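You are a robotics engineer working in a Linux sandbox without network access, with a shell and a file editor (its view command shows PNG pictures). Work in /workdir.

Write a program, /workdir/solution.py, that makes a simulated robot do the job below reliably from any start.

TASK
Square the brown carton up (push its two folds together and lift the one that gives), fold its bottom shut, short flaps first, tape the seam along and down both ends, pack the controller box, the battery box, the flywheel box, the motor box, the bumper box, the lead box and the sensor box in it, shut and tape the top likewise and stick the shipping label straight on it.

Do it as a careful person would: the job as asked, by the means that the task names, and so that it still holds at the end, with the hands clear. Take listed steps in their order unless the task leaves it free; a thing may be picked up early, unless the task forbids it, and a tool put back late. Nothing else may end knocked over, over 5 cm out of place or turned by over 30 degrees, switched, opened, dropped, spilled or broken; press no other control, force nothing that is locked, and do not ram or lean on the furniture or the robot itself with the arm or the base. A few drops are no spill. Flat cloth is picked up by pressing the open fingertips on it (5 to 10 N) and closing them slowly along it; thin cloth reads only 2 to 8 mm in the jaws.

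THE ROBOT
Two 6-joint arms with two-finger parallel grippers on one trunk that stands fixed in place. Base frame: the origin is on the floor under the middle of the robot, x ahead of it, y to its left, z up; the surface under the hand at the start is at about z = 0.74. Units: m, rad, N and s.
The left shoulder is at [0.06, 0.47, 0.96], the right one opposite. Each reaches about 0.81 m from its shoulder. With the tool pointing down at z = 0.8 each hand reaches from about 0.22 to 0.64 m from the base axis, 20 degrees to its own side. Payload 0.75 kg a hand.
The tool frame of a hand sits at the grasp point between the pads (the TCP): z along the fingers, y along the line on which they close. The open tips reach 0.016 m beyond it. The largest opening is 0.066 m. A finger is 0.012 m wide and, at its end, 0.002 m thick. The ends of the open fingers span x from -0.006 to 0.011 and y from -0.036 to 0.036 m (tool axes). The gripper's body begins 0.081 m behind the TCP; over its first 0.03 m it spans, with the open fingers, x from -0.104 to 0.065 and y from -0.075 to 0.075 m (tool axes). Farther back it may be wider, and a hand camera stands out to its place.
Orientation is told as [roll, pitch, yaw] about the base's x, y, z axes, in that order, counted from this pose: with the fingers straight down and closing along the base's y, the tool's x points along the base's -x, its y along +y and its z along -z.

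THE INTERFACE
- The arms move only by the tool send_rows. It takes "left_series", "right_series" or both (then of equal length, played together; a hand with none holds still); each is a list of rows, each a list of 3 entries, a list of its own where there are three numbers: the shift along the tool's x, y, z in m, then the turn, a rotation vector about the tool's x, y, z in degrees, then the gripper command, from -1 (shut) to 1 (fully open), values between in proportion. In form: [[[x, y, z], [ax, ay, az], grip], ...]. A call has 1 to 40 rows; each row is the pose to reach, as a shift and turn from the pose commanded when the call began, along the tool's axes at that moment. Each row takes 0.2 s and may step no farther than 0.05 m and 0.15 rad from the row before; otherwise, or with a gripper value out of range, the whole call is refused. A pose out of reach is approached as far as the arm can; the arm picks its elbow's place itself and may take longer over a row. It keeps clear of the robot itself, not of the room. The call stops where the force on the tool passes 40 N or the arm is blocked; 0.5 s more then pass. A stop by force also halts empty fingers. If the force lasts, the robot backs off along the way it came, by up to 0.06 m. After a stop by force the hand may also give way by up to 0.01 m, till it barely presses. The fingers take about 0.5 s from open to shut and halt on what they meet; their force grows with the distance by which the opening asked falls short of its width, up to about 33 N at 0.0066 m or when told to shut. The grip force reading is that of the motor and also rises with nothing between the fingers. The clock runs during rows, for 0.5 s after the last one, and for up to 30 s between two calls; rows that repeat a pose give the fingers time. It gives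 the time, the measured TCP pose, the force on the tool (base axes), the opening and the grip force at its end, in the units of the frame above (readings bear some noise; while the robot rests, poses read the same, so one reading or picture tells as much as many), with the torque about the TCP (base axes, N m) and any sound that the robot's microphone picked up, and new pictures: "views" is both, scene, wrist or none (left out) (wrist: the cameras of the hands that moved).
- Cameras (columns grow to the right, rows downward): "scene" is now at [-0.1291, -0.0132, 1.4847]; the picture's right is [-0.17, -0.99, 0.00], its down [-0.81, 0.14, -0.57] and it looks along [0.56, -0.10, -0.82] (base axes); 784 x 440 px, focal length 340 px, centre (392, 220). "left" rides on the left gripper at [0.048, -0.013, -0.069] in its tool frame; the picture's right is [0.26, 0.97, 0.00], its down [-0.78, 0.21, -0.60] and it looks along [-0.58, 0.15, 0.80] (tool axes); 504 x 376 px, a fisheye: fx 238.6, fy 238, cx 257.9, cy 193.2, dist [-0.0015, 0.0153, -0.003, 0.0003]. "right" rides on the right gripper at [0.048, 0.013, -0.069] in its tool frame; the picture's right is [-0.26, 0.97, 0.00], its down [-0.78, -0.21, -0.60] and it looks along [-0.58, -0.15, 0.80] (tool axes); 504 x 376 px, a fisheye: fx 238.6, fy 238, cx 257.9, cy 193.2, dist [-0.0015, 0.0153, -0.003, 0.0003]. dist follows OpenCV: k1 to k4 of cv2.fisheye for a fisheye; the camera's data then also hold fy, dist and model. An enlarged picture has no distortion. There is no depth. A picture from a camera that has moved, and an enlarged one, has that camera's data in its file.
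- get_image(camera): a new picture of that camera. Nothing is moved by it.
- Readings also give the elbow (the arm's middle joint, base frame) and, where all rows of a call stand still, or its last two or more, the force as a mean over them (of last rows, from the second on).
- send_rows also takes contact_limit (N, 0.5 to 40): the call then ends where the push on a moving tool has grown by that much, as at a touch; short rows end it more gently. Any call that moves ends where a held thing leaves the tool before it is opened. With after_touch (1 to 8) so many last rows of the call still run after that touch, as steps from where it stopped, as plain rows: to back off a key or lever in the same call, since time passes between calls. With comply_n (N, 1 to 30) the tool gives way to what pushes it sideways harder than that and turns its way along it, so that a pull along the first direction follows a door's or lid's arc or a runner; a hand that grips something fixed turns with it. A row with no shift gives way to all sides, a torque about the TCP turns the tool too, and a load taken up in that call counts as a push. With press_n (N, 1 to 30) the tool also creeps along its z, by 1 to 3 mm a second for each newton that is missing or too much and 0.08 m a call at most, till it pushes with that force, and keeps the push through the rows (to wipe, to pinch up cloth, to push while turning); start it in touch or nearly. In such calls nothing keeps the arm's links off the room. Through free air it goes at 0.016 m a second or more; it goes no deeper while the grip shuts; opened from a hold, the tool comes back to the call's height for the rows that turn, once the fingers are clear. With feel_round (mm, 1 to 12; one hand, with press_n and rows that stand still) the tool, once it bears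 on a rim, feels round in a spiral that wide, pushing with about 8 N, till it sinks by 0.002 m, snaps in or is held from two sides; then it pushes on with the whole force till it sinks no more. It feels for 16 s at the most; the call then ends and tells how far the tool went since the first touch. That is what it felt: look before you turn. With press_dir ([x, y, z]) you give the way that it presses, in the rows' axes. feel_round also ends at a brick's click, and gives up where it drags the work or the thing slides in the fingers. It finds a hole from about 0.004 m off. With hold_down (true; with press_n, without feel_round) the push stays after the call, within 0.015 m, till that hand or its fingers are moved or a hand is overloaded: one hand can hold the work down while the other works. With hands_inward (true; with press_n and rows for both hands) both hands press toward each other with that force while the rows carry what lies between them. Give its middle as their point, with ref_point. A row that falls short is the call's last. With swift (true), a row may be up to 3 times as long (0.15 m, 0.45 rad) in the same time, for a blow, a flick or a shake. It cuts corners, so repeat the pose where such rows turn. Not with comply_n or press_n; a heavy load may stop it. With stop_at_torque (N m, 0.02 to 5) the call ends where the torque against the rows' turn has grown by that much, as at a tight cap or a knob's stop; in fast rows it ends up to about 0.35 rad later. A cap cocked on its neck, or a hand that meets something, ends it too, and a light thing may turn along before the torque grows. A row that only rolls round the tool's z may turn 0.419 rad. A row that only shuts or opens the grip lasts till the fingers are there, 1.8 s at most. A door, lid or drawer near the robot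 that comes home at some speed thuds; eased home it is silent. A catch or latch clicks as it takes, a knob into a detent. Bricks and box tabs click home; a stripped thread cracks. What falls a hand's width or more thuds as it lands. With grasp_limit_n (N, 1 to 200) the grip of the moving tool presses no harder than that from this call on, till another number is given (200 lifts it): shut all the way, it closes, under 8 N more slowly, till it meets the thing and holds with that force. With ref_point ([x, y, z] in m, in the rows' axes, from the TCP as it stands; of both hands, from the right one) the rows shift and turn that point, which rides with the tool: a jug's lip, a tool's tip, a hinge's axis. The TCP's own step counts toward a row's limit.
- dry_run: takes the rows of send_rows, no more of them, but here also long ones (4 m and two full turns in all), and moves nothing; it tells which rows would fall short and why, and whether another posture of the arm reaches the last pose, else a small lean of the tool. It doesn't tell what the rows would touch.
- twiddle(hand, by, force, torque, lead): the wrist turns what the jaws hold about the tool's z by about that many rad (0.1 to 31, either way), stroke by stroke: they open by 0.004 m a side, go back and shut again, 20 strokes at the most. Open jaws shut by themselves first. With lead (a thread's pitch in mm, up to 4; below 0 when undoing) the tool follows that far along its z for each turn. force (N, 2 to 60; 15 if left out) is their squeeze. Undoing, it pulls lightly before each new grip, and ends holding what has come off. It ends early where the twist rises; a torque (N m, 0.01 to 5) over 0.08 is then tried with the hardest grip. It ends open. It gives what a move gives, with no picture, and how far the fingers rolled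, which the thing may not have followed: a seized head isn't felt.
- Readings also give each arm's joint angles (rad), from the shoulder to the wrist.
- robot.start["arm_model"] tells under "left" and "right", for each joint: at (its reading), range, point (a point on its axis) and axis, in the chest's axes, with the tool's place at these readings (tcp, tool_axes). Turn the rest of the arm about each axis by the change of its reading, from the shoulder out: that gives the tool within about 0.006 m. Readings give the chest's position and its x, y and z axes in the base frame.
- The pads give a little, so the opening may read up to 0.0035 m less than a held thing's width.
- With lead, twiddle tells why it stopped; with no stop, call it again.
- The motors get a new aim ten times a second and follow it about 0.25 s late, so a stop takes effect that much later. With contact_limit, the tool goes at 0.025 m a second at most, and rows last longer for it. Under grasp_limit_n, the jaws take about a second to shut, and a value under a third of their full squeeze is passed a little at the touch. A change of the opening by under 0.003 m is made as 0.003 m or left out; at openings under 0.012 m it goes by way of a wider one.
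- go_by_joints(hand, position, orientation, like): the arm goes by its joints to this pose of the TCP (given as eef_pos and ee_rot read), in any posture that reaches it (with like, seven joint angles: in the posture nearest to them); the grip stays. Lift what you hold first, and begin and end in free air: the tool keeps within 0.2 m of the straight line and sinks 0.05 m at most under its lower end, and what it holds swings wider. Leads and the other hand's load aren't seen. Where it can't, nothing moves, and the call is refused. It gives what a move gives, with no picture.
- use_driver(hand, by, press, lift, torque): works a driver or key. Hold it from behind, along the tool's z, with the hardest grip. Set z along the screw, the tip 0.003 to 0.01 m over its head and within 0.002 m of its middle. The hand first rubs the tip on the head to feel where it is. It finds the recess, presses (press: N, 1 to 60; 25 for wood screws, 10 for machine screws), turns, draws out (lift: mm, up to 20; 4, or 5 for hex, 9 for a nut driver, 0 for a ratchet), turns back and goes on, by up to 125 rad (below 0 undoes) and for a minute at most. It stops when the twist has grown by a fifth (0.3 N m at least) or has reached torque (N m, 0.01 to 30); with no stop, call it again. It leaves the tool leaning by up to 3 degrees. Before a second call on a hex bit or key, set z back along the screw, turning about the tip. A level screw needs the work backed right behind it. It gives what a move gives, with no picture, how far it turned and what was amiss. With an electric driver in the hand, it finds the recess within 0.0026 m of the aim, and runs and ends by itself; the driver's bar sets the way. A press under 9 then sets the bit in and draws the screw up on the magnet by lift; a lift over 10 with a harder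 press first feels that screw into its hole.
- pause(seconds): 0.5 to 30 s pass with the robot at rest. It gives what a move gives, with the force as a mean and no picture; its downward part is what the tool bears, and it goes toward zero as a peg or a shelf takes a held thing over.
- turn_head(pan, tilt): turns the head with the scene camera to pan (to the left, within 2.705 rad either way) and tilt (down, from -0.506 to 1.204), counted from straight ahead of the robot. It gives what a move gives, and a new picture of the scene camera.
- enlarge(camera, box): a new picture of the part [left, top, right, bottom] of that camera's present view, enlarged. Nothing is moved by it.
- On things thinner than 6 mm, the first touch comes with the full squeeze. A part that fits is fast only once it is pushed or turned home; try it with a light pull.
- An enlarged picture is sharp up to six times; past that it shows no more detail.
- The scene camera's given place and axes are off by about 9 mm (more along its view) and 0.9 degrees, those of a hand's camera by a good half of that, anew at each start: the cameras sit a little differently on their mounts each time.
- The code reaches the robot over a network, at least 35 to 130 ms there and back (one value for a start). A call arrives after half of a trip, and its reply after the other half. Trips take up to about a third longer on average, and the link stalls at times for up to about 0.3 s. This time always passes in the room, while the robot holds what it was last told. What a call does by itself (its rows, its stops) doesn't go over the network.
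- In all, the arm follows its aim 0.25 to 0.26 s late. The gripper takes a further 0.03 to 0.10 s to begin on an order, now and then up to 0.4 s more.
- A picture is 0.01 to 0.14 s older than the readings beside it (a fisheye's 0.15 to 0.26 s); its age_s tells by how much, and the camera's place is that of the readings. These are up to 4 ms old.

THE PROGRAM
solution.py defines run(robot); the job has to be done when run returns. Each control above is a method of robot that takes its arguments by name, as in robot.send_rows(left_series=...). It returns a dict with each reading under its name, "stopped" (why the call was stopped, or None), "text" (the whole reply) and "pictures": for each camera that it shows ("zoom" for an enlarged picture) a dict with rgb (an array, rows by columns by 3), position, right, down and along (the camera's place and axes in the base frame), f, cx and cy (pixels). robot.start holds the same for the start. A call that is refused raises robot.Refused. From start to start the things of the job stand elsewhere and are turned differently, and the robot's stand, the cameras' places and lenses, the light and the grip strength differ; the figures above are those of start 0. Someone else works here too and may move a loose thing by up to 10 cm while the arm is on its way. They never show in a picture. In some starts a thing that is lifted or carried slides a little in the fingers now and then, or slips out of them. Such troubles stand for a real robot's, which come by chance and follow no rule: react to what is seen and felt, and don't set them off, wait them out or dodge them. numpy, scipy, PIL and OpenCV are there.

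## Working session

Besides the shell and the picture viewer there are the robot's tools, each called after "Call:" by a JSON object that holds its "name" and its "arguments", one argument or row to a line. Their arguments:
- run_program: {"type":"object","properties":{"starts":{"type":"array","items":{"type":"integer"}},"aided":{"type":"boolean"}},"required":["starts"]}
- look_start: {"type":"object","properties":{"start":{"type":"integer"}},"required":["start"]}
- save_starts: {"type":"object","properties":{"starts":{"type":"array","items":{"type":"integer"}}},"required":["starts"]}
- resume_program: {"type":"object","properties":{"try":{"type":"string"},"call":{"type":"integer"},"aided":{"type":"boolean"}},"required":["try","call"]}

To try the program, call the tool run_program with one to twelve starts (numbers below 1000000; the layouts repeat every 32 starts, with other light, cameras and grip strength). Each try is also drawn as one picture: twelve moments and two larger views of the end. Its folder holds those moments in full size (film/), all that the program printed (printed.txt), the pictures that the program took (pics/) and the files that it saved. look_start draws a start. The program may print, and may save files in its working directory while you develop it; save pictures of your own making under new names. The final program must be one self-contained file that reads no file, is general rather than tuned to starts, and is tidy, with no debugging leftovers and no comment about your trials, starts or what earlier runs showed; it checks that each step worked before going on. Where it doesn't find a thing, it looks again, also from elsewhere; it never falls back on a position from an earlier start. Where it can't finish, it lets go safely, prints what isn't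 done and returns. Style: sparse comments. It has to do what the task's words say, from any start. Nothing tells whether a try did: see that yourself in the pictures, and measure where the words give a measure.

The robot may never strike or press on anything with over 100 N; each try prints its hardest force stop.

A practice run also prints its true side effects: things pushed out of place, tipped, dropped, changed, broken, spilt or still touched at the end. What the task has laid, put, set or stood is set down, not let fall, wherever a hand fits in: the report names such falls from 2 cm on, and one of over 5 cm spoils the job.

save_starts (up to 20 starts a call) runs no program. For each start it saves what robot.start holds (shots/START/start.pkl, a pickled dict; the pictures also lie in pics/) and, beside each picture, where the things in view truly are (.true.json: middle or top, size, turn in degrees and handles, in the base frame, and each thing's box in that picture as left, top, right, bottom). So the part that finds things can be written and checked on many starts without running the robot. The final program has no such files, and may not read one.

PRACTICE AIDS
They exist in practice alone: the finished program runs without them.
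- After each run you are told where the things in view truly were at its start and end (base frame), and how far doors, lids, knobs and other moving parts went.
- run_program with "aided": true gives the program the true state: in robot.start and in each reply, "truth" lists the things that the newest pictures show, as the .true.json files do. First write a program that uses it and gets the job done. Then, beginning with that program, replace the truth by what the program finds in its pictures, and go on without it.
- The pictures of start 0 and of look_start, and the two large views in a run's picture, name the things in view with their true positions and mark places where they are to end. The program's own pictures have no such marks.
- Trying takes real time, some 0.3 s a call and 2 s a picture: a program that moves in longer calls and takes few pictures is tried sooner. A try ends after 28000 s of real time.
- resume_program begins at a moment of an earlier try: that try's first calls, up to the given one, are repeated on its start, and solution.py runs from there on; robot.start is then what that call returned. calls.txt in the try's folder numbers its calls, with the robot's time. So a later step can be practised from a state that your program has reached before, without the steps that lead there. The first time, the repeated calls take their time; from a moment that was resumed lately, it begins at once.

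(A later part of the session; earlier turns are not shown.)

View /workdir/pics/m2.png

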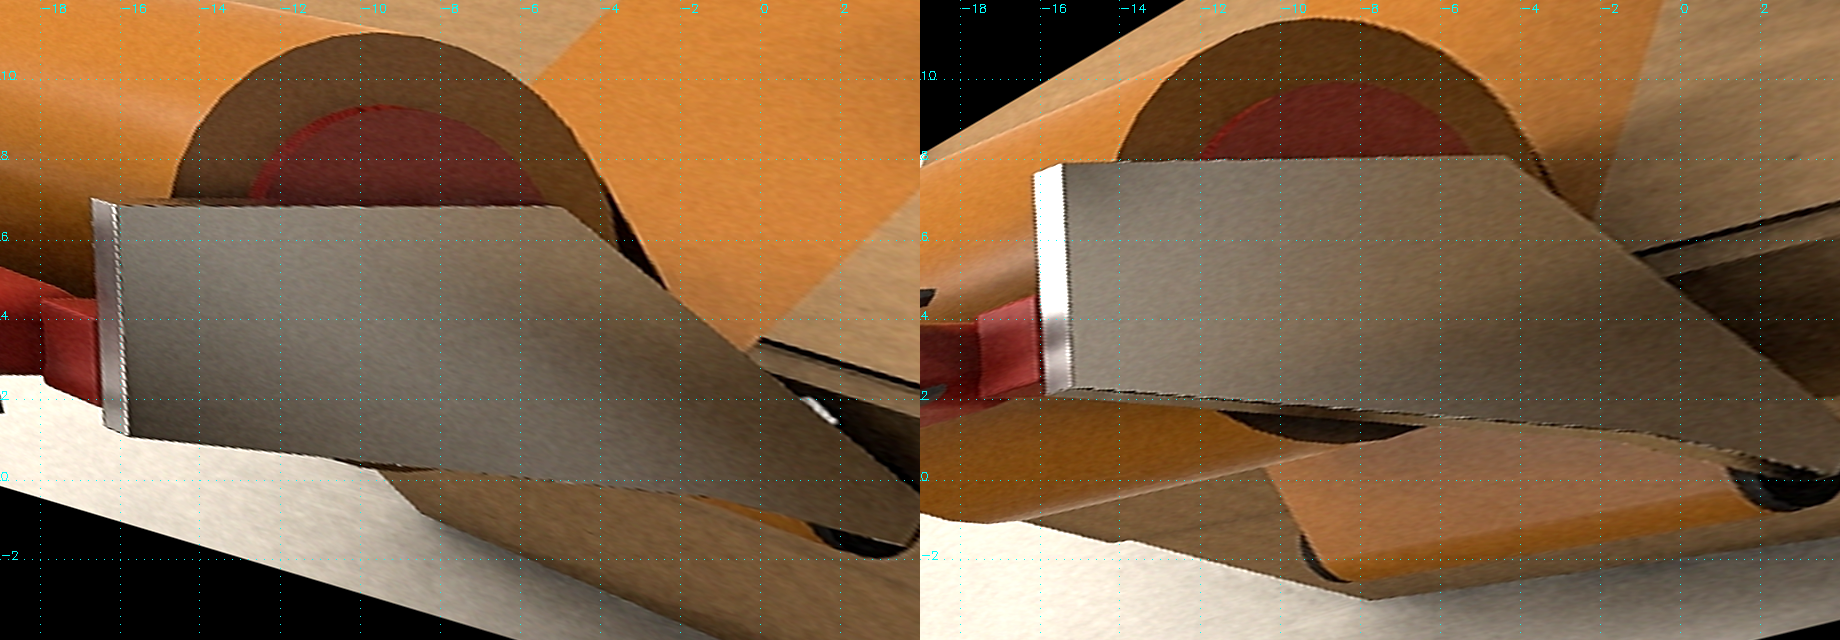

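```bash
cd /workdir; ls; cat src/core.py
```

```text
an1.py
an2.py
an3.py
an4.py
an5.py
an6.py
exp
fake.py
mk.sh
mont.py
pics
runs
shots
show.sh
solution.py
src
start0
tools.py
import numpy as np
import cv2
from scipy.ndimage import gaussian_filter, map_coordinates
from scipy.optimize import least_squares
from scipy.spatial.transform import Rotation

HANDS = ("left", "right")
SIDE = {"left": -1.0, "right": 1.0}
TABLE = 0.74
TIP = 0.016
DOWN = np.diag([-1.0, 1.0, -1.0])
EX, EY, EZ = np.eye(3)
LIMITS = np.array([[-3.054, 3.054], [-1.815, 1.2217], [0.035, 3.106],
                   [-3.054, 3.054], [-1.832, 2.199], [-3.054, 3.054]])
rad = np.radians


class Failed(Exception):
    pass


def vec(*a):
    return np.array(a, float)


def norm(v):
    return float(np.linalg.norm(v))


def unit(v):
    return np.asarray(v, float) / norm(v)


def wrap(a, period=2 * np.pi):
    return (a + period / 2) % period - period / 2


def expm(v):
    return cv2.Rodrigues(np.array(v, float))[0]


def logm(R):
    return Rotation.from_matrix(R).as_rotvec()


def rot_y(a):
    c, s = np.cos(a), np.sin(a)
    return np.array([[c, 0, s], [0, 1, 0], [-s, 0, c]])


def rot_z(a):
    c, s = np.cos(a), np.sin(a)
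    return np.array([[c, -s, 0], [s, c, 0], [0, 0, 1]])


def frame(z, x=None, y=None):
    """Axes with the given z and, as nearly as can be, the given x or y."""
    z = unit(z)
    x = np.cross(y, z) if x is None else np.asarray(x, float)
    x = unit(x - z * (x @ z))
    return np.column_stack([x, np.cross(z, x), z])


def blend(a, b, t):
    return a[0] + (b[0] - a[0]) * t, a[1] @ expm(logm(a[1].T @ b[1]) * t)


# ---------------------------------------------------------------- kinematics

def shoulder(h):
    return vec(0.06, -0.47 * SIDE[h], 0.96)


def fk(h, q):
    """TCP, tool axes, elbow and wrist centre at the joint angles q."""
    s = SIDE[h]
    A = rot_z(s * q[0])
    elbow = shoulder(h) + A @ rot_y(q[1]) @ vec(0.06, 0, 0.3)
    B = A @ rot_y(q[1] + q[2])
    wrist = elbow + 0.3 * B[:, 2]
    R = B @ rot_z(s * q[3]) @ rot_y(q[4]) @ rot_z(s * q[5])
    return wrist + 0.1997 * R[:, 2], R, elbow, wrist


def ik(h, p, R):
    s = SIDE[h]
    d = p - 0.1997 * R[:, 2] - shoulder(h)
    upper, fore, crank = np.hypot(0.06, 0.3), 0.3, np.arctan(0.2)
    c = (d @ d - upper ** 2 - fore ** 2) / (2 * upper * fore)
    if abs(c) > 1:
        return []
    bend, heading = np.arccos(c), np.arctan2(d[1], d[0])
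    lean = (np.arctan2(np.hypot(d[0], d[1]), d[2]) - crank
            - np.arctan2(fore * np.sin(bend), upper + fore * np.cos(bend)))
    M = (rot_z(heading) @ rot_y(lean + bend + crank)).T @ R
    a, b, g = np.arctan2(M[1, 2], M[0, 2]), np.arccos(np.clip(M[2, 2], -1, 1)), np.arctan2(M[2, 1], -M[2, 0])
    arm = (s * heading, lean, bend + crank)
    return [vec(*arm, s * a, b, s * g), vec(*arm, wrap(s * a + np.pi), -b, wrap(s * g + np.pi))]


def margin(q):
    return float(np.min(np.minimum(q - LIMITS[:, 0], LIMITS[:, 1] - q)))


def jacobian(h, q):
    p, R, elbow, wrist = fk(h, q)
    s = SIDE[h]
    pitch = rot_z(s * q[0]) @ EY
    fore = unit(wrist - elbow)
    axes = [s * EZ, pitch, pitch, s * fore, expm(fore * s * q[3]) @ pitch, s * R[:, 2]]
    points = [shoulder(h), shoulder(h), elbow, wrist, wrist, wrist]
    return np.array([np.r_[np.cross(a, p - o), a] for a, o in zip(axes, points)]).T


def shoulder_load(h, q):
    p, R, elbow, wrist = fk(h, q)
    out = rot_z(SIDE[h] * q[0]) @ EX
    reach = [(x - shoulder(h)) @ out for x in (elbow, wrist, wrist + 0.08 * R[:, 2])]
    return 9.81 * (0.93 * reach[0] + 0.45 * reach[1] + 0.8 * reach[2])


class Arm:
    """One arm: its calibration, and the model of its friction that turns wanted angles into commands."""

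    def __init__(self, name, q):
        self.name = name
        self.offset = np.zeros(6)
        self.base = np.zeros(3)
        self.mount = np.zeros(6)
        self.want = q.copy()
        self.sent = q.copy()
        self.way = np.zeros(6)
        self.trim = np.zeros(6)
        self.grip = 1.0

    def pose(self, q):
        p, R = fk(self.name, q + self.offset)[:2]
        return p + self.base, R

    def solutions(self, pose):
        return [q - self.offset for q in ik(self.name, pose[0] - self.base, pose[1])]

    def solve(self, pose, near):
        found = self.solutions(pose)
        if not found:
            return None
        found = [near + wrap(q - near) for q in found]
        return min(found, key=lambda q: np.abs(q - near).sum())

    def command(self, q):
        self.way = np.clip(self.way + (q - self.want) / 0.004, -1, 1)
        self.want = q.copy()
        load = shoulder_load(self.name, q)
        friction = vec(0.0035, 0.004 + 0.002 * abs(load), 0.009, 0.007, 0.0045, 0.005)
        sag = vec(0, 0.0033 * load, 0.004, 0, 0.001, 0)
        return np.clip(q + friction * self.way - sag + self.trim, LIMITS[:, 0] + 0.004, LIMITS[:, 1] - 0.004)


class Rig:
    """Moves the arms in true (calibrated) coordinates."""

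    def __init__(self, robot):
        self.robot = robot
        self.last = robot.start
        self.arm = {h: Arm(h, self.joints(h)) for h in HANDS}

    def joints(self, h):
        return np.array(self.last[h + "_joint angles"], float)[[0, 1, 3, 4, 5, 6]]

    def pose(self, h):
        return self.arm[h].pose(self.joints(h))

    def aim(self, h):
        return self.arm[h].pose(self.arm[h].want)

    def width(self, h):
        return self.last[h + "_grip_width"]

    def force(self, h):
        return np.array(self.last[h + "_force"], float)

    def play(self, tracks, **options):
        """Sends rows; tracks gives for each hand a list of (joint angles, grip). False if the robot stopped."""
        rows = {h: [] for h in tracks}
        before = {h: self.arm[h].sent for h in tracks}
        for step in zip(*tracks.values()):
            after = {h: self.arm[h].command(q) for h, (q, _) in zip(tracks, step)}
            parts = max(self.steps(h, before[h], after[h], 0.045, 0.135, 1) for h in tracks)
            for h, (q, grip) in zip(tracks, step):
                rows[h] += [(before[h] + (after[h] - before[h]) * k / parts, grip) for k in range(1, parts + 1)]
            before = after
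        for i in range(0, len(next(iter(rows.values()))), 40):
            series = {}
            for h in tracks:
                p0, R0 = fk(h, self.arm[h].sent)[:2]
                series[h + "_series"] = []
                for q, grip in rows[h][i:i + 40]:
                    p, R = fk(h, q)[:2]
                    series[h + "_series"].append([(R0.T @ (p - p0)).tolist(),
                                                  np.degrees(logm(R0.T @ R)).tolist(), float(grip)])
                    self.arm[h].sent, self.arm[h].grip = q, grip
            self.last = self.robot.send_rows(**series, **options)
            if self.last["stopped"]:
                for h in tracks:
                    arm = self.arm[h]
                    arm.want, arm.way, arm.trim = self.joints(h), np.zeros(6), np.zeros(6)
                    arm.sent = arm.want.copy()
                return False
        return True

    @staticmethod
    def steps(h, qa, qb, shift, turn, samples=12):
        poses = [fk(h, qa + (qb - qa) * k / samples) for k in range(samples + 1)]
        worst = max(max(norm(a[0] - b[0]) / shift, norm(logm(a[1].T @ b[1])) / turn) for a, b in zip(poses, poses[1:]))
        return max(1, int(np.ceil(samples * worst)))

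    def swing(self, shift=0.035, turn=0.11, **goals):
        """Straight in the joints to these angles."""
        n = max(self.steps(h, self.arm[h].want, q, shift, turn) for h, q in goals.items()) + 2
        ease = [t - np.sin(2 * np.pi * t) / (4 * np.pi) for t in np.arange(1, n + 1) / n]
        return self.play({h: [(self.arm[h].want + (q - self.arm[h].want) * t, self.arm[h].grip) for t in ease]
                          for h, q in goals.items()})

    def move(self, left=None, right=None, shift=0.02, turn=0.08, **options):
        """Straight lines through poses (p, R) or (p, R, grip); lists of equal length run together."""
        paths = {h: w if isinstance(w, list) else [w] for h, w in zip(HANDS, (left, right)) if w is not None}
        at = {h: self.aim(h) for h in paths}
        state = {h: (self.arm[h].want, self.arm[h].grip) for h in paths}
        tracks = {h: [] for h in paths}
        for leg in zip(*paths.values()):
            n = max(max(norm(to[0] - at[h][0]) / shift, norm(logm(at[h][1].T @ to[1])) / turn) for h, to in zip(paths, leg))
            n = max(1, int(np.ceil(n)))
            for h, to in zip(paths, leg):
                q, grip = state[h]
                goal = to[2] if len(to) > 2 else grip
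                for k in range(1, n + 1):
                    q = self.arm[h].solve(blend(at[h], to, k / n), q)
                    if q is None or margin(q) < 0:
                        raise Failed(f"the {h} hand cannot reach {np.round(to[0], 3)}")
                    tracks[h].append((q, grip + (goal - grip) * k / n))
                at[h], state[h] = to[:2], (q, goal)
        return self.play(tracks, **options)

    def hold(self, rows=1, **grips):
        return self.play({h: [(self.arm[h].want, g)] * rows for h, g in grips.items()})

    def settle(self, *hands, within=0.0012, tries=4):
        """In free air: trims the command until the readings are where they should be."""
        for _ in range(tries):
            off = [h for h in hands if norm(self.pose(h)[0] - self.aim(h)[0]) > within
                   or norm(logm(self.pose(h)[1].T @ self.aim(h)[1])) > 0.012]
            if not off:
                return
            for h in off:
                arm = self.arm[h]
                error = arm.want - self.joints(h)
                back = (error * arm.way < 0) & (np.abs(error) > 0.002)
                arm.trim = np.clip(arm.trim + np.where(back, 0.0, error), -0.08, 0.08)
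                arm.way = np.where(back, arm.way + np.sign(error) * 1.2, arm.way)
            self.hold(**{h: self.arm[h].grip for h in off})


# ---------------------------------------------------------------- cameras

def project(pic, P):
    d = np.asarray(P, float) - pic["position"]
    x, y, z = d @ pic["right"], d @ pic["down"], d @ pic["along"]
    if pic.get("model") == "fisheye":
        r = np.hypot(x, y) + 1e-12
        t, k = np.arctan2(r, z), pic["dist"]
        t = t * (1 + k[0] * t ** 2 + k[1] * t ** 4 + k[2] * t ** 6 + k[3] * t ** 8)
        return np.stack([pic["cx"] + pic["f"] * t * x / r, pic["cy"] + pic["fy"] * t * y / r], -1)
    return np.stack([pic["cx"] + pic["f"] * x / z, pic["cy"] + pic["f"] * y / z], -1)
```

```bash
cd /workdir; cat src/dev.py; cat mk.sh show.sh; ls exp runs | tr '\n' ' '
```

```text
# ---- dev helpers
import json, pickle
np.set_printoptions(precision=3, suppress=True, linewidth=170)
def log(*a):
    with open("log.txt", "a") as f: print(*a, file=f)
CAL0 = {"left": (rad([0.6,0.7,-0.6,-3.4,-0.9,-1.4]), vec(-0.009,-0.005,0)), "right": (rad([0.5,-0.1,0.2,-0.7,-0.7,-2.6]), vec(0,-0.001,0.002))}
STATE = None
class Counter:
    def __init__(self, robot, n=0): self.r, self.n, self.start, self.Refused = robot, n, robot.start, robot.Refused
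    def __getattr__(self, name):
        f = getattr(self.r, name)
        def call(**k):
            self.n += 1
            r = f(**k)
            for line in r.get("text", "").split("\n"):
                if line.strip() and "allow a turn" not in line and "stops so far" not in line and not line.startswith(("t:", "left_", "right_", "chest", "head", "truth")) and "png" not in line and name not in ("enlarge", "get_image"): log(f"   #{self.n} {name}: {line[:400]}")
            return r
        return call
def rig0(robot):
    g = Rig(Counter(robot))
    for h in HANDS: g.arm[h].offset, g.arm[h].base = CAL0[h]
    if STATE:
        st = pickle.loads(STATE); g.robot.n = st["n"]; g.last = st["last"]; g.mem = st["mem"]
        for h in HANDS: g.arm[h].__dict__.update(st[h])
    else: g.mem = {}
    return g
def ck(g, name):
    st = {h: g.arm[h].__dict__ for h in HANDS}; st.update(n=g.robot.n, last={k: v for k, v in g.last.items() if k != "pictures"}, mem=g.mem)
    pickle.dump(st, open(f"{name}.pkl", "wb")); log("CK", name, g.robot.n)
def rep(g, tag, *hands):
    for h in hands or HANDS:
        p, R = g.pose(h); a = g.aim(h)
        log(f"{tag} t={g.last['t']:.0f} {h[0]} p{p} e{((p-a[0])*1000).round(0)} r{np.degrees(logm(R@a[1].T)).round(0)} F{g.force(h)} w{g.width(h)*1000:.1f}", g.last["stopped"] or "")
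def tr(r, key="carton"):
    out = []
    for t in r.get("truth", []):
        if key in t["name"]:
            n = t["name"].replace("brown carton ", "").replace(" flap", "").replace("bottom", "b").replace("top", "t")
            if "now" in t: out.append(f"{n}={t['now']:.0f}")
            elif "inside" not in n: out.append(f"{n}:{t.get('top', t.get('centre'))} y{t.get('yaw')} t{t.get('tilt')}")
    log("   T", "; ".join(sorted(out)))
def snap(g, P=(0.4, -0.05, 0.85), w=150, key="carton"):
    if not hasattr(g, "sc"): g.sc = g.robot.get_image(camera="scene")["pictures"]["scene"]
    u = project(g.sc, np.array(P)); hh = int(w * 0.56)
    x = int(np.clip(u[0], w, 784 - w)); y = int(np.clip(u[1], hh, 440 - hh))
    r = g.robot.enlarge(camera="scene", box=[x - w, y - hh, x + w, y + hh]); tr(r, key); return r
def goto(g, **poses):
    Q = {}
    for h, pose in poses.items():
        S = [q for q in g.arm[h].solutions(pose) if margin(q) > 0.01]
        if not S: raise Failed(f"no ik {h} {pose[0]} {g.arm[h].solutions(pose)}")
        Q[h] = min(S, key=lambda q: np.abs(q - g.arm[h].want).sum())
    return g.swing(**Q)
def tipat(p, R, *grip): return (p - TIP * R[:, 2], R, *grip)
def plan(g, h, poses):
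    best = (-9, None); A = g.arm[h]
    for q in A.solutions(poses[0]):
        Q = [q]
        for p in poses[1:]:
            q = A.solve(p, Q[-1])
            if q is None: return -9, None
            Q.append(q)
        m = min(margin(q) for q in Q)
        if m > best[0]: best = (m, Q)
    return best
PHI = rad(36)
GT = frame(vec(np.sin(PHI), 0, -np.cos(PHI)), x=-EX)
GP = vec(0.04, 0, -0.012) - 0.010 * GT[:, 2]
ROLLER = vec(0.229, -0.037, 0)
def gunpose(roller, t, psi):
    ug = -(t * np.cos(psi) + EZ * np.sin(psi)); wg = np.cross(EZ, t)
    G = np.column_stack([ug, np.cross(wg, ug), wg])
    return roller + G @ (GP - ROLLER), G @ GT
def heard(g):
    s = g.last["text"]
    for line in s.split("\n"):
        if any(k in line.lower() for k in ("sound", "heard", "micro")): log("   HEARD", line[:200])
def cam(g, h, box=None):
    return g.robot.enlarge(camera=h, box=box) if box else g.robot.get_image(camera=h)
HALF = vec(0.124, 0.089, 0.0505)
def carry_paths(g, a, b, turn, axis, off, line, pitch, lift, squeeze=0.009, n=18):
    """a, b: (centre, K); axis: world unit vector at the start pointing from the left hand to the right; off, line: world at the start"""
    half = abs(a[1].T @ axis) @ HALF
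    rest = logm(b[1] @ (expm(axis * turn) @ a[1]).T)
    out = {}
    for h in HANDS:
        best = (-9,)
        for flip in (1, -1):
            def at(t, gap, up=0.0):
                s = np.clip((t - 0.12) / 0.76, 0, 1)
                Q = expm(rest * s) @ expm(axis * turn * s)
                c = a[0] + (b[0] - a[0]) * s + EZ * (lift * min(1, t / 0.2, (1 - t) / 0.2) + up)
                y = Q @ line; inward = -SIDE[h] * (Q @ axis)
                side = Q @ np.cross(axis, line)
                k = pitch[0] + (pitch[1] - pitch[0]) * s
                z = inward * np.cos(k) - side * np.sin(k)
                return tipat(c + Q @ off - inward * (half + gap), frame(z, y=flip * y))
            P = [at(0, 0.035, 0.06), at(0, 0.03), at(0, 0.005)] + [at(t, -squeeze) for t in np.linspace(0, 1, n)] + [at(1, 0.02), at(1, 0.035, 0.06)]
            m, Q = plan(g, h, P)
            if Q is None: continue
            low = min(min((p + R @ vec(x, y, -0.09))[2] for x, y in ((-0.115, 0), (0.065, 0), (0, 0.075), (0, -0.075))) for p, R in P) - TABLE
            score = min(m, 0.3) + 3 * min(low, 0.07) + 0.2 * min(np.abs(np.array(Q)[:, 4]).min(), 0.4)
            log(h, flip, round(m, 2), round(low, 3), np.abs(np.array(Q)[:, 4]).min().round(2))
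            if score > best[0]: best = (score, P, Q)
        if len(best) < 2: raise Failed("no carry " + h)
        out[h] = best
    return out
def carry(g, *args, **k):
    o = carry_paths(g, *args, **k); P = {h: o[h][1] for h in HANDS}
    g.hold(left=1, right=1)
    g.swing(**{h: o[h][2][0] for h in HANDS})
    g.move(**{h: P[h][1:3] for h in HANDS}); rep(g, "near")
    g.move(**{h: P[h][3] for h in HANDS}, shift=0.004); rep(g, "grip"); snap(g)
    g.move(**{h: P[h][4:12] for h in HANDS}, shift=0.015); rep(g, "mid"); snap(g)
    g.move(**{h: P[h][12:-2] for h in HANDS}, shift=0.012); rep(g, "end"); snap(g)
    g.move(**{h: P[h][-2:] for h in HANDS}, shift=0.008); snap(g)
def parts(g):
    for t in g.last["truth"]:
        if "carton" in t["name"]: log("   ", {k: v for k, v in t.items() if k in ("name", "centre", "top", "yaw", "tilt", "now", "axis", "pivot")})
def dirs(deg): return vec(np.cos(rad(deg)), np.sin(rad(deg)), 0)
def T(g, n): return [t for t in g.last["truth"] if t["name"] == "brown carton " + n][0]
def dense(P, shift=0.02, turn=0.1):
    out = [P[0][:2]]
    for a, b in zip(P, P[1:]):
        n = max(1, int(np.ceil(max(norm(a[0] - b[0]) / shift, norm(logm(a[1].T @ b[1])) / turn))))
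        out += [blend(a, b, k / n) for k in range(1, n + 1)]
    return out
def enter(g, **paths):
    Q = {}
    for h, P in paths.items():
        m, qs = plan(g, h, dense(P))
        log("plan", h, round(m, 2), None if qs is None else (np.array(qs).min(0), np.array(qs).max(0)))
        if m < 0: raise Failed(f"no path {h} {m}")
        Q[h] = qs[0]
    return g.swing(**Q)
def tapes(g):
    for t in g.last.get("truth", []):
        if "tape" in t["name"]: log("   ", {k: v for k, v in t.items() if k != "box"})
EYE = {h: (vec(0.048, 0.013 * SIDE[h], -0.069), frame(vec(-0.58, -0.15 * SIDE[h], 0.80), x=vec(-0.26 * SIDE[h], 0.97, 0))) for h in HANDS}
def lookat(g, h, target, eye):
    best = (-9,)
    for a in range(0, 360, 20):
        z = unit(target - eye); C = frame(z, x=EZ + 0.01 * EX) @ rot_z(rad(a)); R = C @ EYE[h][1].T; p = eye - R @ EYE[h][0]
        for q in g.arm[h].solutions((p, R)):
            low = min((p + R @ vec(*k))[2] for k in ((-0.115, 0, -0.1), (0, 0.075, -0.09), (0, -0.075, -0.09), (0, 0, 0.016)))
            s = min(margin(q), 0.3) + min(abs(q[4]), 0.4) - 0.05 * np.abs(q - g.arm[h].want).sum() + 3 * min(low - 0.82, 0)
            if margin(q) > 0.03 and q[4] > 0.2 and s > best[0]: best = (s, q)
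    if len(best) < 2: raise Failed("no look")
    g.swing(**{h: best[1]}); g.hold(2, **{h: g.arm[h].grip})
def roller(g):
    p, R = g.pose("right"); G = R @ GT.T
    return p + G @ (ROLLER - GP)
def true_roller(g, t):
    k = [k for k in g.last.get("truth", []) if "tape gun" in k["name"]]
    if not k: return vec(0, 0, 0), 0
    o, m = np.array(k[0]["handles"][0]), np.array(k[0]["centre"]); d = m - o
    psi = np.arctan2(-d[2], -d @ t) + np.arctan2(0.0175, 0.0935)
    ug = -(t * np.cos(psi) + EZ * np.sin(psi)); vg = np.cross(np.cross(EZ, t), ug)
    return m + 0.1355 * ug - 0.0545 * vg, np.degrees(psi)
def stroker(g, c, t):
    def at(s, z, psi): return gunpose(c + s * t + (z + 0.004) * EZ, t, rad(psi))
    def go(*L, shift=0.003):
        for k in L:
            g.move(right=at(*k), shift=shift, turn=0.03); r = roller(g) - c; tr_, ps = true_roller(g, t); tr_ = tr_ - c
            log(k, f"s{r @ t:.3f} z{r[2] - 0.004:.3f} true s{tr_ @ t:.3f} z{tr_[2]:.3f} w{tr_ @ np.cross(EZ, t):.3f} psi{ps:.0f} F{g.force('right') @ t:.1f} {g.force('right')[2]:.1f} w{g.width('right') * 1000:.1f}")
    return at, go
#!/bin/bash
cd /workdir; cat src/core.py src/dev.py "$@" > solution.py
if [ -n "$RESUME" ]; then python3 -c "
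import pickle;b=open('$RESUME','rb').read();open('solution.py','a').write('\nSTATE = %r\n'%b);print('resume at call',pickle.loads(b)['n'])"; fi
python3 fake.py
#!/bin/bash
# show.sh [cols w] : montage of the zooms of the last run + log
cd /workdir; R=${RUN:-$(ls -dt runs/* | head -1)}; echo $R; cat $R/log.txt 2>/dev/null | cut -c1-220 | tail -${N:-60}; python3 mont.py pics/m.png ${1:-3} ${2:-520} $(ls $R/pics/*.png | grep -v '/000_' | grep -v scene | tail -${M:-12})
exp: e1.py e10.py e11.py e12.py e13.py e14.py e15.py e16.py e16b.py e17.py e18.py e19.py e2.py e20.py e21.py e22.py e23.py e24.py e25.py e26.py e3.py e4.py e5.py e6.py e7.py e8.py e9.py  runs: 002_start0 003_start0 004_start0 005_start0 006_start0 006_start3 006_start7 007_start0 008_start0 009_start0 010_start0 011_start0 012_start0 013_start0 014_start0 015_start0 016_start0 017_start0 018_start0 019_start0 020_start0 021_start0 022_start0 023_start0 024_start0 025_start0 026_start0 027_start0 028_start0 029_start0 030_start0 031_start0 032_start0 033_start0 034_start0 035_start0 
```

```bash
cd /workdir; cat exp/e22.py exp/e23.py exp/e26.py; cat runs/035_start0/log.txt | cut -c1-200 | tail -70; cat runs/035_start0/printed.txt | tail -30
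```

```text
def yaw(g):
    robot = g.robot
    c0, c1, a0, a1 = vec(0.390, -0.077, 0.9905), vec(0.38, -0.13, 0.9905), 83, 20
    def pinch(t, up=0.0, grip=-1):
        a = a0 + (a1 - a0) * t; c = c0 + (c1 - c0) * t
        lean = rad(20 * (1 - t))
        return (c + 0.088 * dirs(a - 90) - 0.02 * dirs(a) + up * EZ, frame(-EZ * np.cos(lean) + dirs(a) * np.sin(lean), y=dirs(a + 90)), grip)
    lp, lR = g.aim("left"); g.move(left=(lp + vec(-0.05, 0.12, 0.03), lR))
    rp, rR = g.aim("right"); g.move(right=(rp + vec(0, 0, 0.04), rR, 0.3))
    P = [pinch(0, 0.05, 0.3), pinch(0, 0, 0.3)]; Q = [pinch(t, 0.002) for t in np.linspace(0, 1, 13)]
    enter(g, right=P + Q); g.move(right=P[1], shift=0.01); g.settle("right"); g.hold(3, right=-1); rep(g, "pinch", "right")
    g.move(right=Q[:7], shift=0.008, turn=0.04); rep(g, "half", "right")
    g.move(right=Q[7:], shift=0.008, turn=0.04); rep(g, "end", "right")
    g.hold(3, right=0.3); g.move(right=pinch(1, 0.07, 0.3)); ck(g, "yawed")
def run(robot):
    g = rig0(robot); robot = g.robot; yaw(g)
    t = dirs(200); w = dirs(-70); c = vec(0.3755, -0.132, 0.927)
    def hand(h, th, r=0.062, out=0.0):
        o = SIDE[h] * w; th_ = rad(th)
        e = EZ * np.cos(th_) - o * np.sin(th_); n = o * np.cos(th_) + EZ * np.sin(th_)
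        lean = rad(np.interp(th, [0, 90], [60, 48] if h == "left" else [50, 35]))
        return tipat(c + 0.0865 * o + r * e + (0.005 + out) * n + t * (0.05 if h == "left" else 0), frame(-EZ * np.cos(lean) - o * np.sin(lean), x=o), 1 if h == "left" else 0.3)
    def both(L, **k): return {h: [hand(h, t, **k) for t in L] for h in HANDS}
    def hold(up, s=0.06):
        o = dirs(150); lean = rad(50)
        return tipat(c + s * t + (0.004 + up) * EZ, frame(-EZ * np.cos(lean) - o * np.sin(lean), x=o), 1)
    g.hold(left=1)
    enter(g, **{h: [hand(h, 0, r=0.14, out=0.04)] + [hand(h, t) for t in range(0, 100, 10)] + ([hold(0)] if h == "left" else []) for h in HANDS})
    g.move(**both([0], out=0.025)); g.settle(*HANDS); snap(g)
    g.move(**both(range(0, 61, 10)), shift=0.008); rep(g, "60"); snap(g)
    if g.last["stopped"]: return
    g.move(**both([70, 80, 90, 100]), shift=0.008); rep(g, "100"); snap(g)
    g.move(left=[hand("left", 85), hold(0.008)], shift=0.008); snap(g)
    g.move(left=hold(-0.008), shift=0.004); rep(g, "hold"); snap(g)
    g.move(right=[hand("right", 80), hand("right", 45, r=0.12, out=0.03)]); rep(g, "off"); snap(g)
    G = rot_z(rad(-13)); o = vec(0.367, -0.428, 0.769)
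    R = G @ GT; p = o + G @ GP
    g.hold(right=1); goto(g, right=(p + 0.2 * EZ, R))
    g.move(right=(p + 0.04 * EZ, R)); g.settle("right")
    snap(g, o + G @ vec(0.15, 0, 0), w=50, key='tape')
    g.move(right=(p, R), shift=0.01); g.settle("right")
    g.hold(3, right=-1)
    g.move(right=(p + 0.27 * EZ, R), shift=0.02); rep(g, "gun"); snap(g); ck(g, "gun")
    A = c - 0.124 * t
    enter(g, right=[gunpose(A - 0.035 * t + 0.03 * EZ, t, rad(60)), gunpose(A - 0.012 * t - 0.04 * EZ, t, rad(70)), gunpose(c + 0.02 * EZ, t, rad(60)), gunpose(c + 0.136 * t - 0.04 * EZ, t, rad(45))])
    g.settle("right"); rep(g, "ready"); snap(g, w=200, key="tape"); snap(g, A + 0.1 * EZ, w=70, key="tape"); cam(g, "left"); cam(g, "right"); ck(g, "ready")
def run(robot):
    g = rig0(robot); robot = g.robot
    t = dirs(200); c = vec(0.378, -0.129, 0.931)
    def at(s, z, psi): return gunpose(c + s * t + (z + 0.004) * EZ, t, rad(psi))
    def look(tag): rep(g, tag); snap(g, c - 0.06 * t, 75, "carton"); tapes(g)
    g.move(right=at(-0.15, -0.03, 70), shift=0.01); g.settle("right"); look("near")
    g.move(right=at(-0.128, -0.03, 70), shift=0.003); g.hold(3, right=-1); look("press")
    g.move(right=[at(-0.128, -0.005, 66), at(-0.125, 0.002, 64), at(-0.118, 0.005, 62)], shift=0.003); look("corner")
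    g.move(right=at(-0.09, 0.003, 60), shift=0.004); look("top")
    cam(g, "left")
    ck(g, "ontop")
    p, R = g.aim("left"); g.move(left=[(p + 0.03 * EZ, R), (p + 0.05 * EZ + 0.13 * dirs(120), R)]); look("leftoff")
    g.move(right=at(0.0, 0.003, 55), shift=0.005); look("mid")
    g.move(right=at(0.11, 0.003, 48), shift=0.005); look("end"); cam(g, "left"); ck(g, "end")
def run(robot):
    g = rig0(robot); robot = g.robot
    t = dirs(200); c = vec(0.372, -0.131, 0.931)
    at, go = stroker(g, c, t)
    def look(): snap(g, c + 0.12 * t - 0.0 * EZ, 90, "brown carton wall")
    look()
    go((0.12, 0.005, 46), (0.135, 0.005, 46), (0.15, 0.003, 46), (0.155, -0.01, 46), (0.145, -0.02, 44), (0.135, -0.02, 42), (0.125, -0.022, 40)); look()
    go((0.125, -0.035, 40), (0.125, -0.05, 40)); look(); ck(g, "down")
    go((0.125, -0.05, 50), (0.125, -0.05, 60), (0.125, -0.05, 70)); look()
    go((0.15, -0.055, 65), (0.17, -0.05, 60), (0.18, 0.05, 60), shift=0.01); p, R = g.aim("right"); g.move(right=(p + vec(0.1, -0.1, 0), R))
    look(); ck(g, "taped")
   T 
   #204 send_rows: heard: rip, rip
(0.12, 0.005, 46) s0.116 z0.009 true s0.109 z0.010 w0.001 psi43 F-3.3 2.2 w21.6
(0.135, 0.005, 46) s0.131 z0.009 true s0.126 z0.010 w0.001 psi44 F-2.1 0.9 w21.6
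(0.15, 0.003, 46) s0.153 z-0.002 true s0.151 z-0.005 w0.001 psi47 F-2.6 -2.2 w21.6
(0.155, -0.01, 46) s0.158 z-0.014 true s0.158 z-0.017 w0.001 psi48 F-1.4 -3.2 w21.6
(0.145, -0.02, 44) s0.148 z-0.021 true s0.146 z-0.024 w0.002 psi45 F0.2 -2.8 w21.6
(0.135, -0.02, 42) s0.141 z-0.021 true s0.140 z-0.025 w0.001 psi44 F2.0 -2.0 w21.6
(0.125, -0.022, 40) s0.135 z-0.028 true s0.141 z-0.036 w-0.000 psi46 F3.5 -2.4 w21.8
   T 
(0.125, -0.035, 40) s0.134 z-0.039 true s0.140 z-0.048 w0.000 psi46 F3.5 -2.6 w22.0
(0.125, -0.05, 40) s0.134 z-0.053 true s0.139 z-0.062 w0.000 psi45 F2.5 -2.7 w22.0
   T 
CK down 214
   #215 send_rows: heard: snap
(0.125, -0.05, 50) s0.132 z-0.050 true s0.142 z-0.058 w-0.001 psi55 F6.6 -3.4 w22.2
(0.125, -0.05, 60) s0.132 z-0.047 true s0.146 z-0.054 w-0.001 psi66 F7.1 -1.1 w22.4
(0.125, -0.05, 70) s0.132 z-0.044 true s0.149 z-0.048 w-0.001 psi76 F8.8 1.1 w22.4
   T 
(0.15, -0.055, 65) s0.151 z-0.058 true s0.163 z-0.064 w0.002 psi70 F-3.5 -3.5 w22.2
(0.17, -0.05, 60) s0.172 z-0.053 true s0.184 z-0.061 w0.003 psi65 F-3.2 -3.3 w22.2
(0.18, 0.05, 60) s0.181 z0.049 true s0.194 z0.042 w0.003 psi65 F-0.0 -5.5 w22.2
   T 
CK taped 223
```

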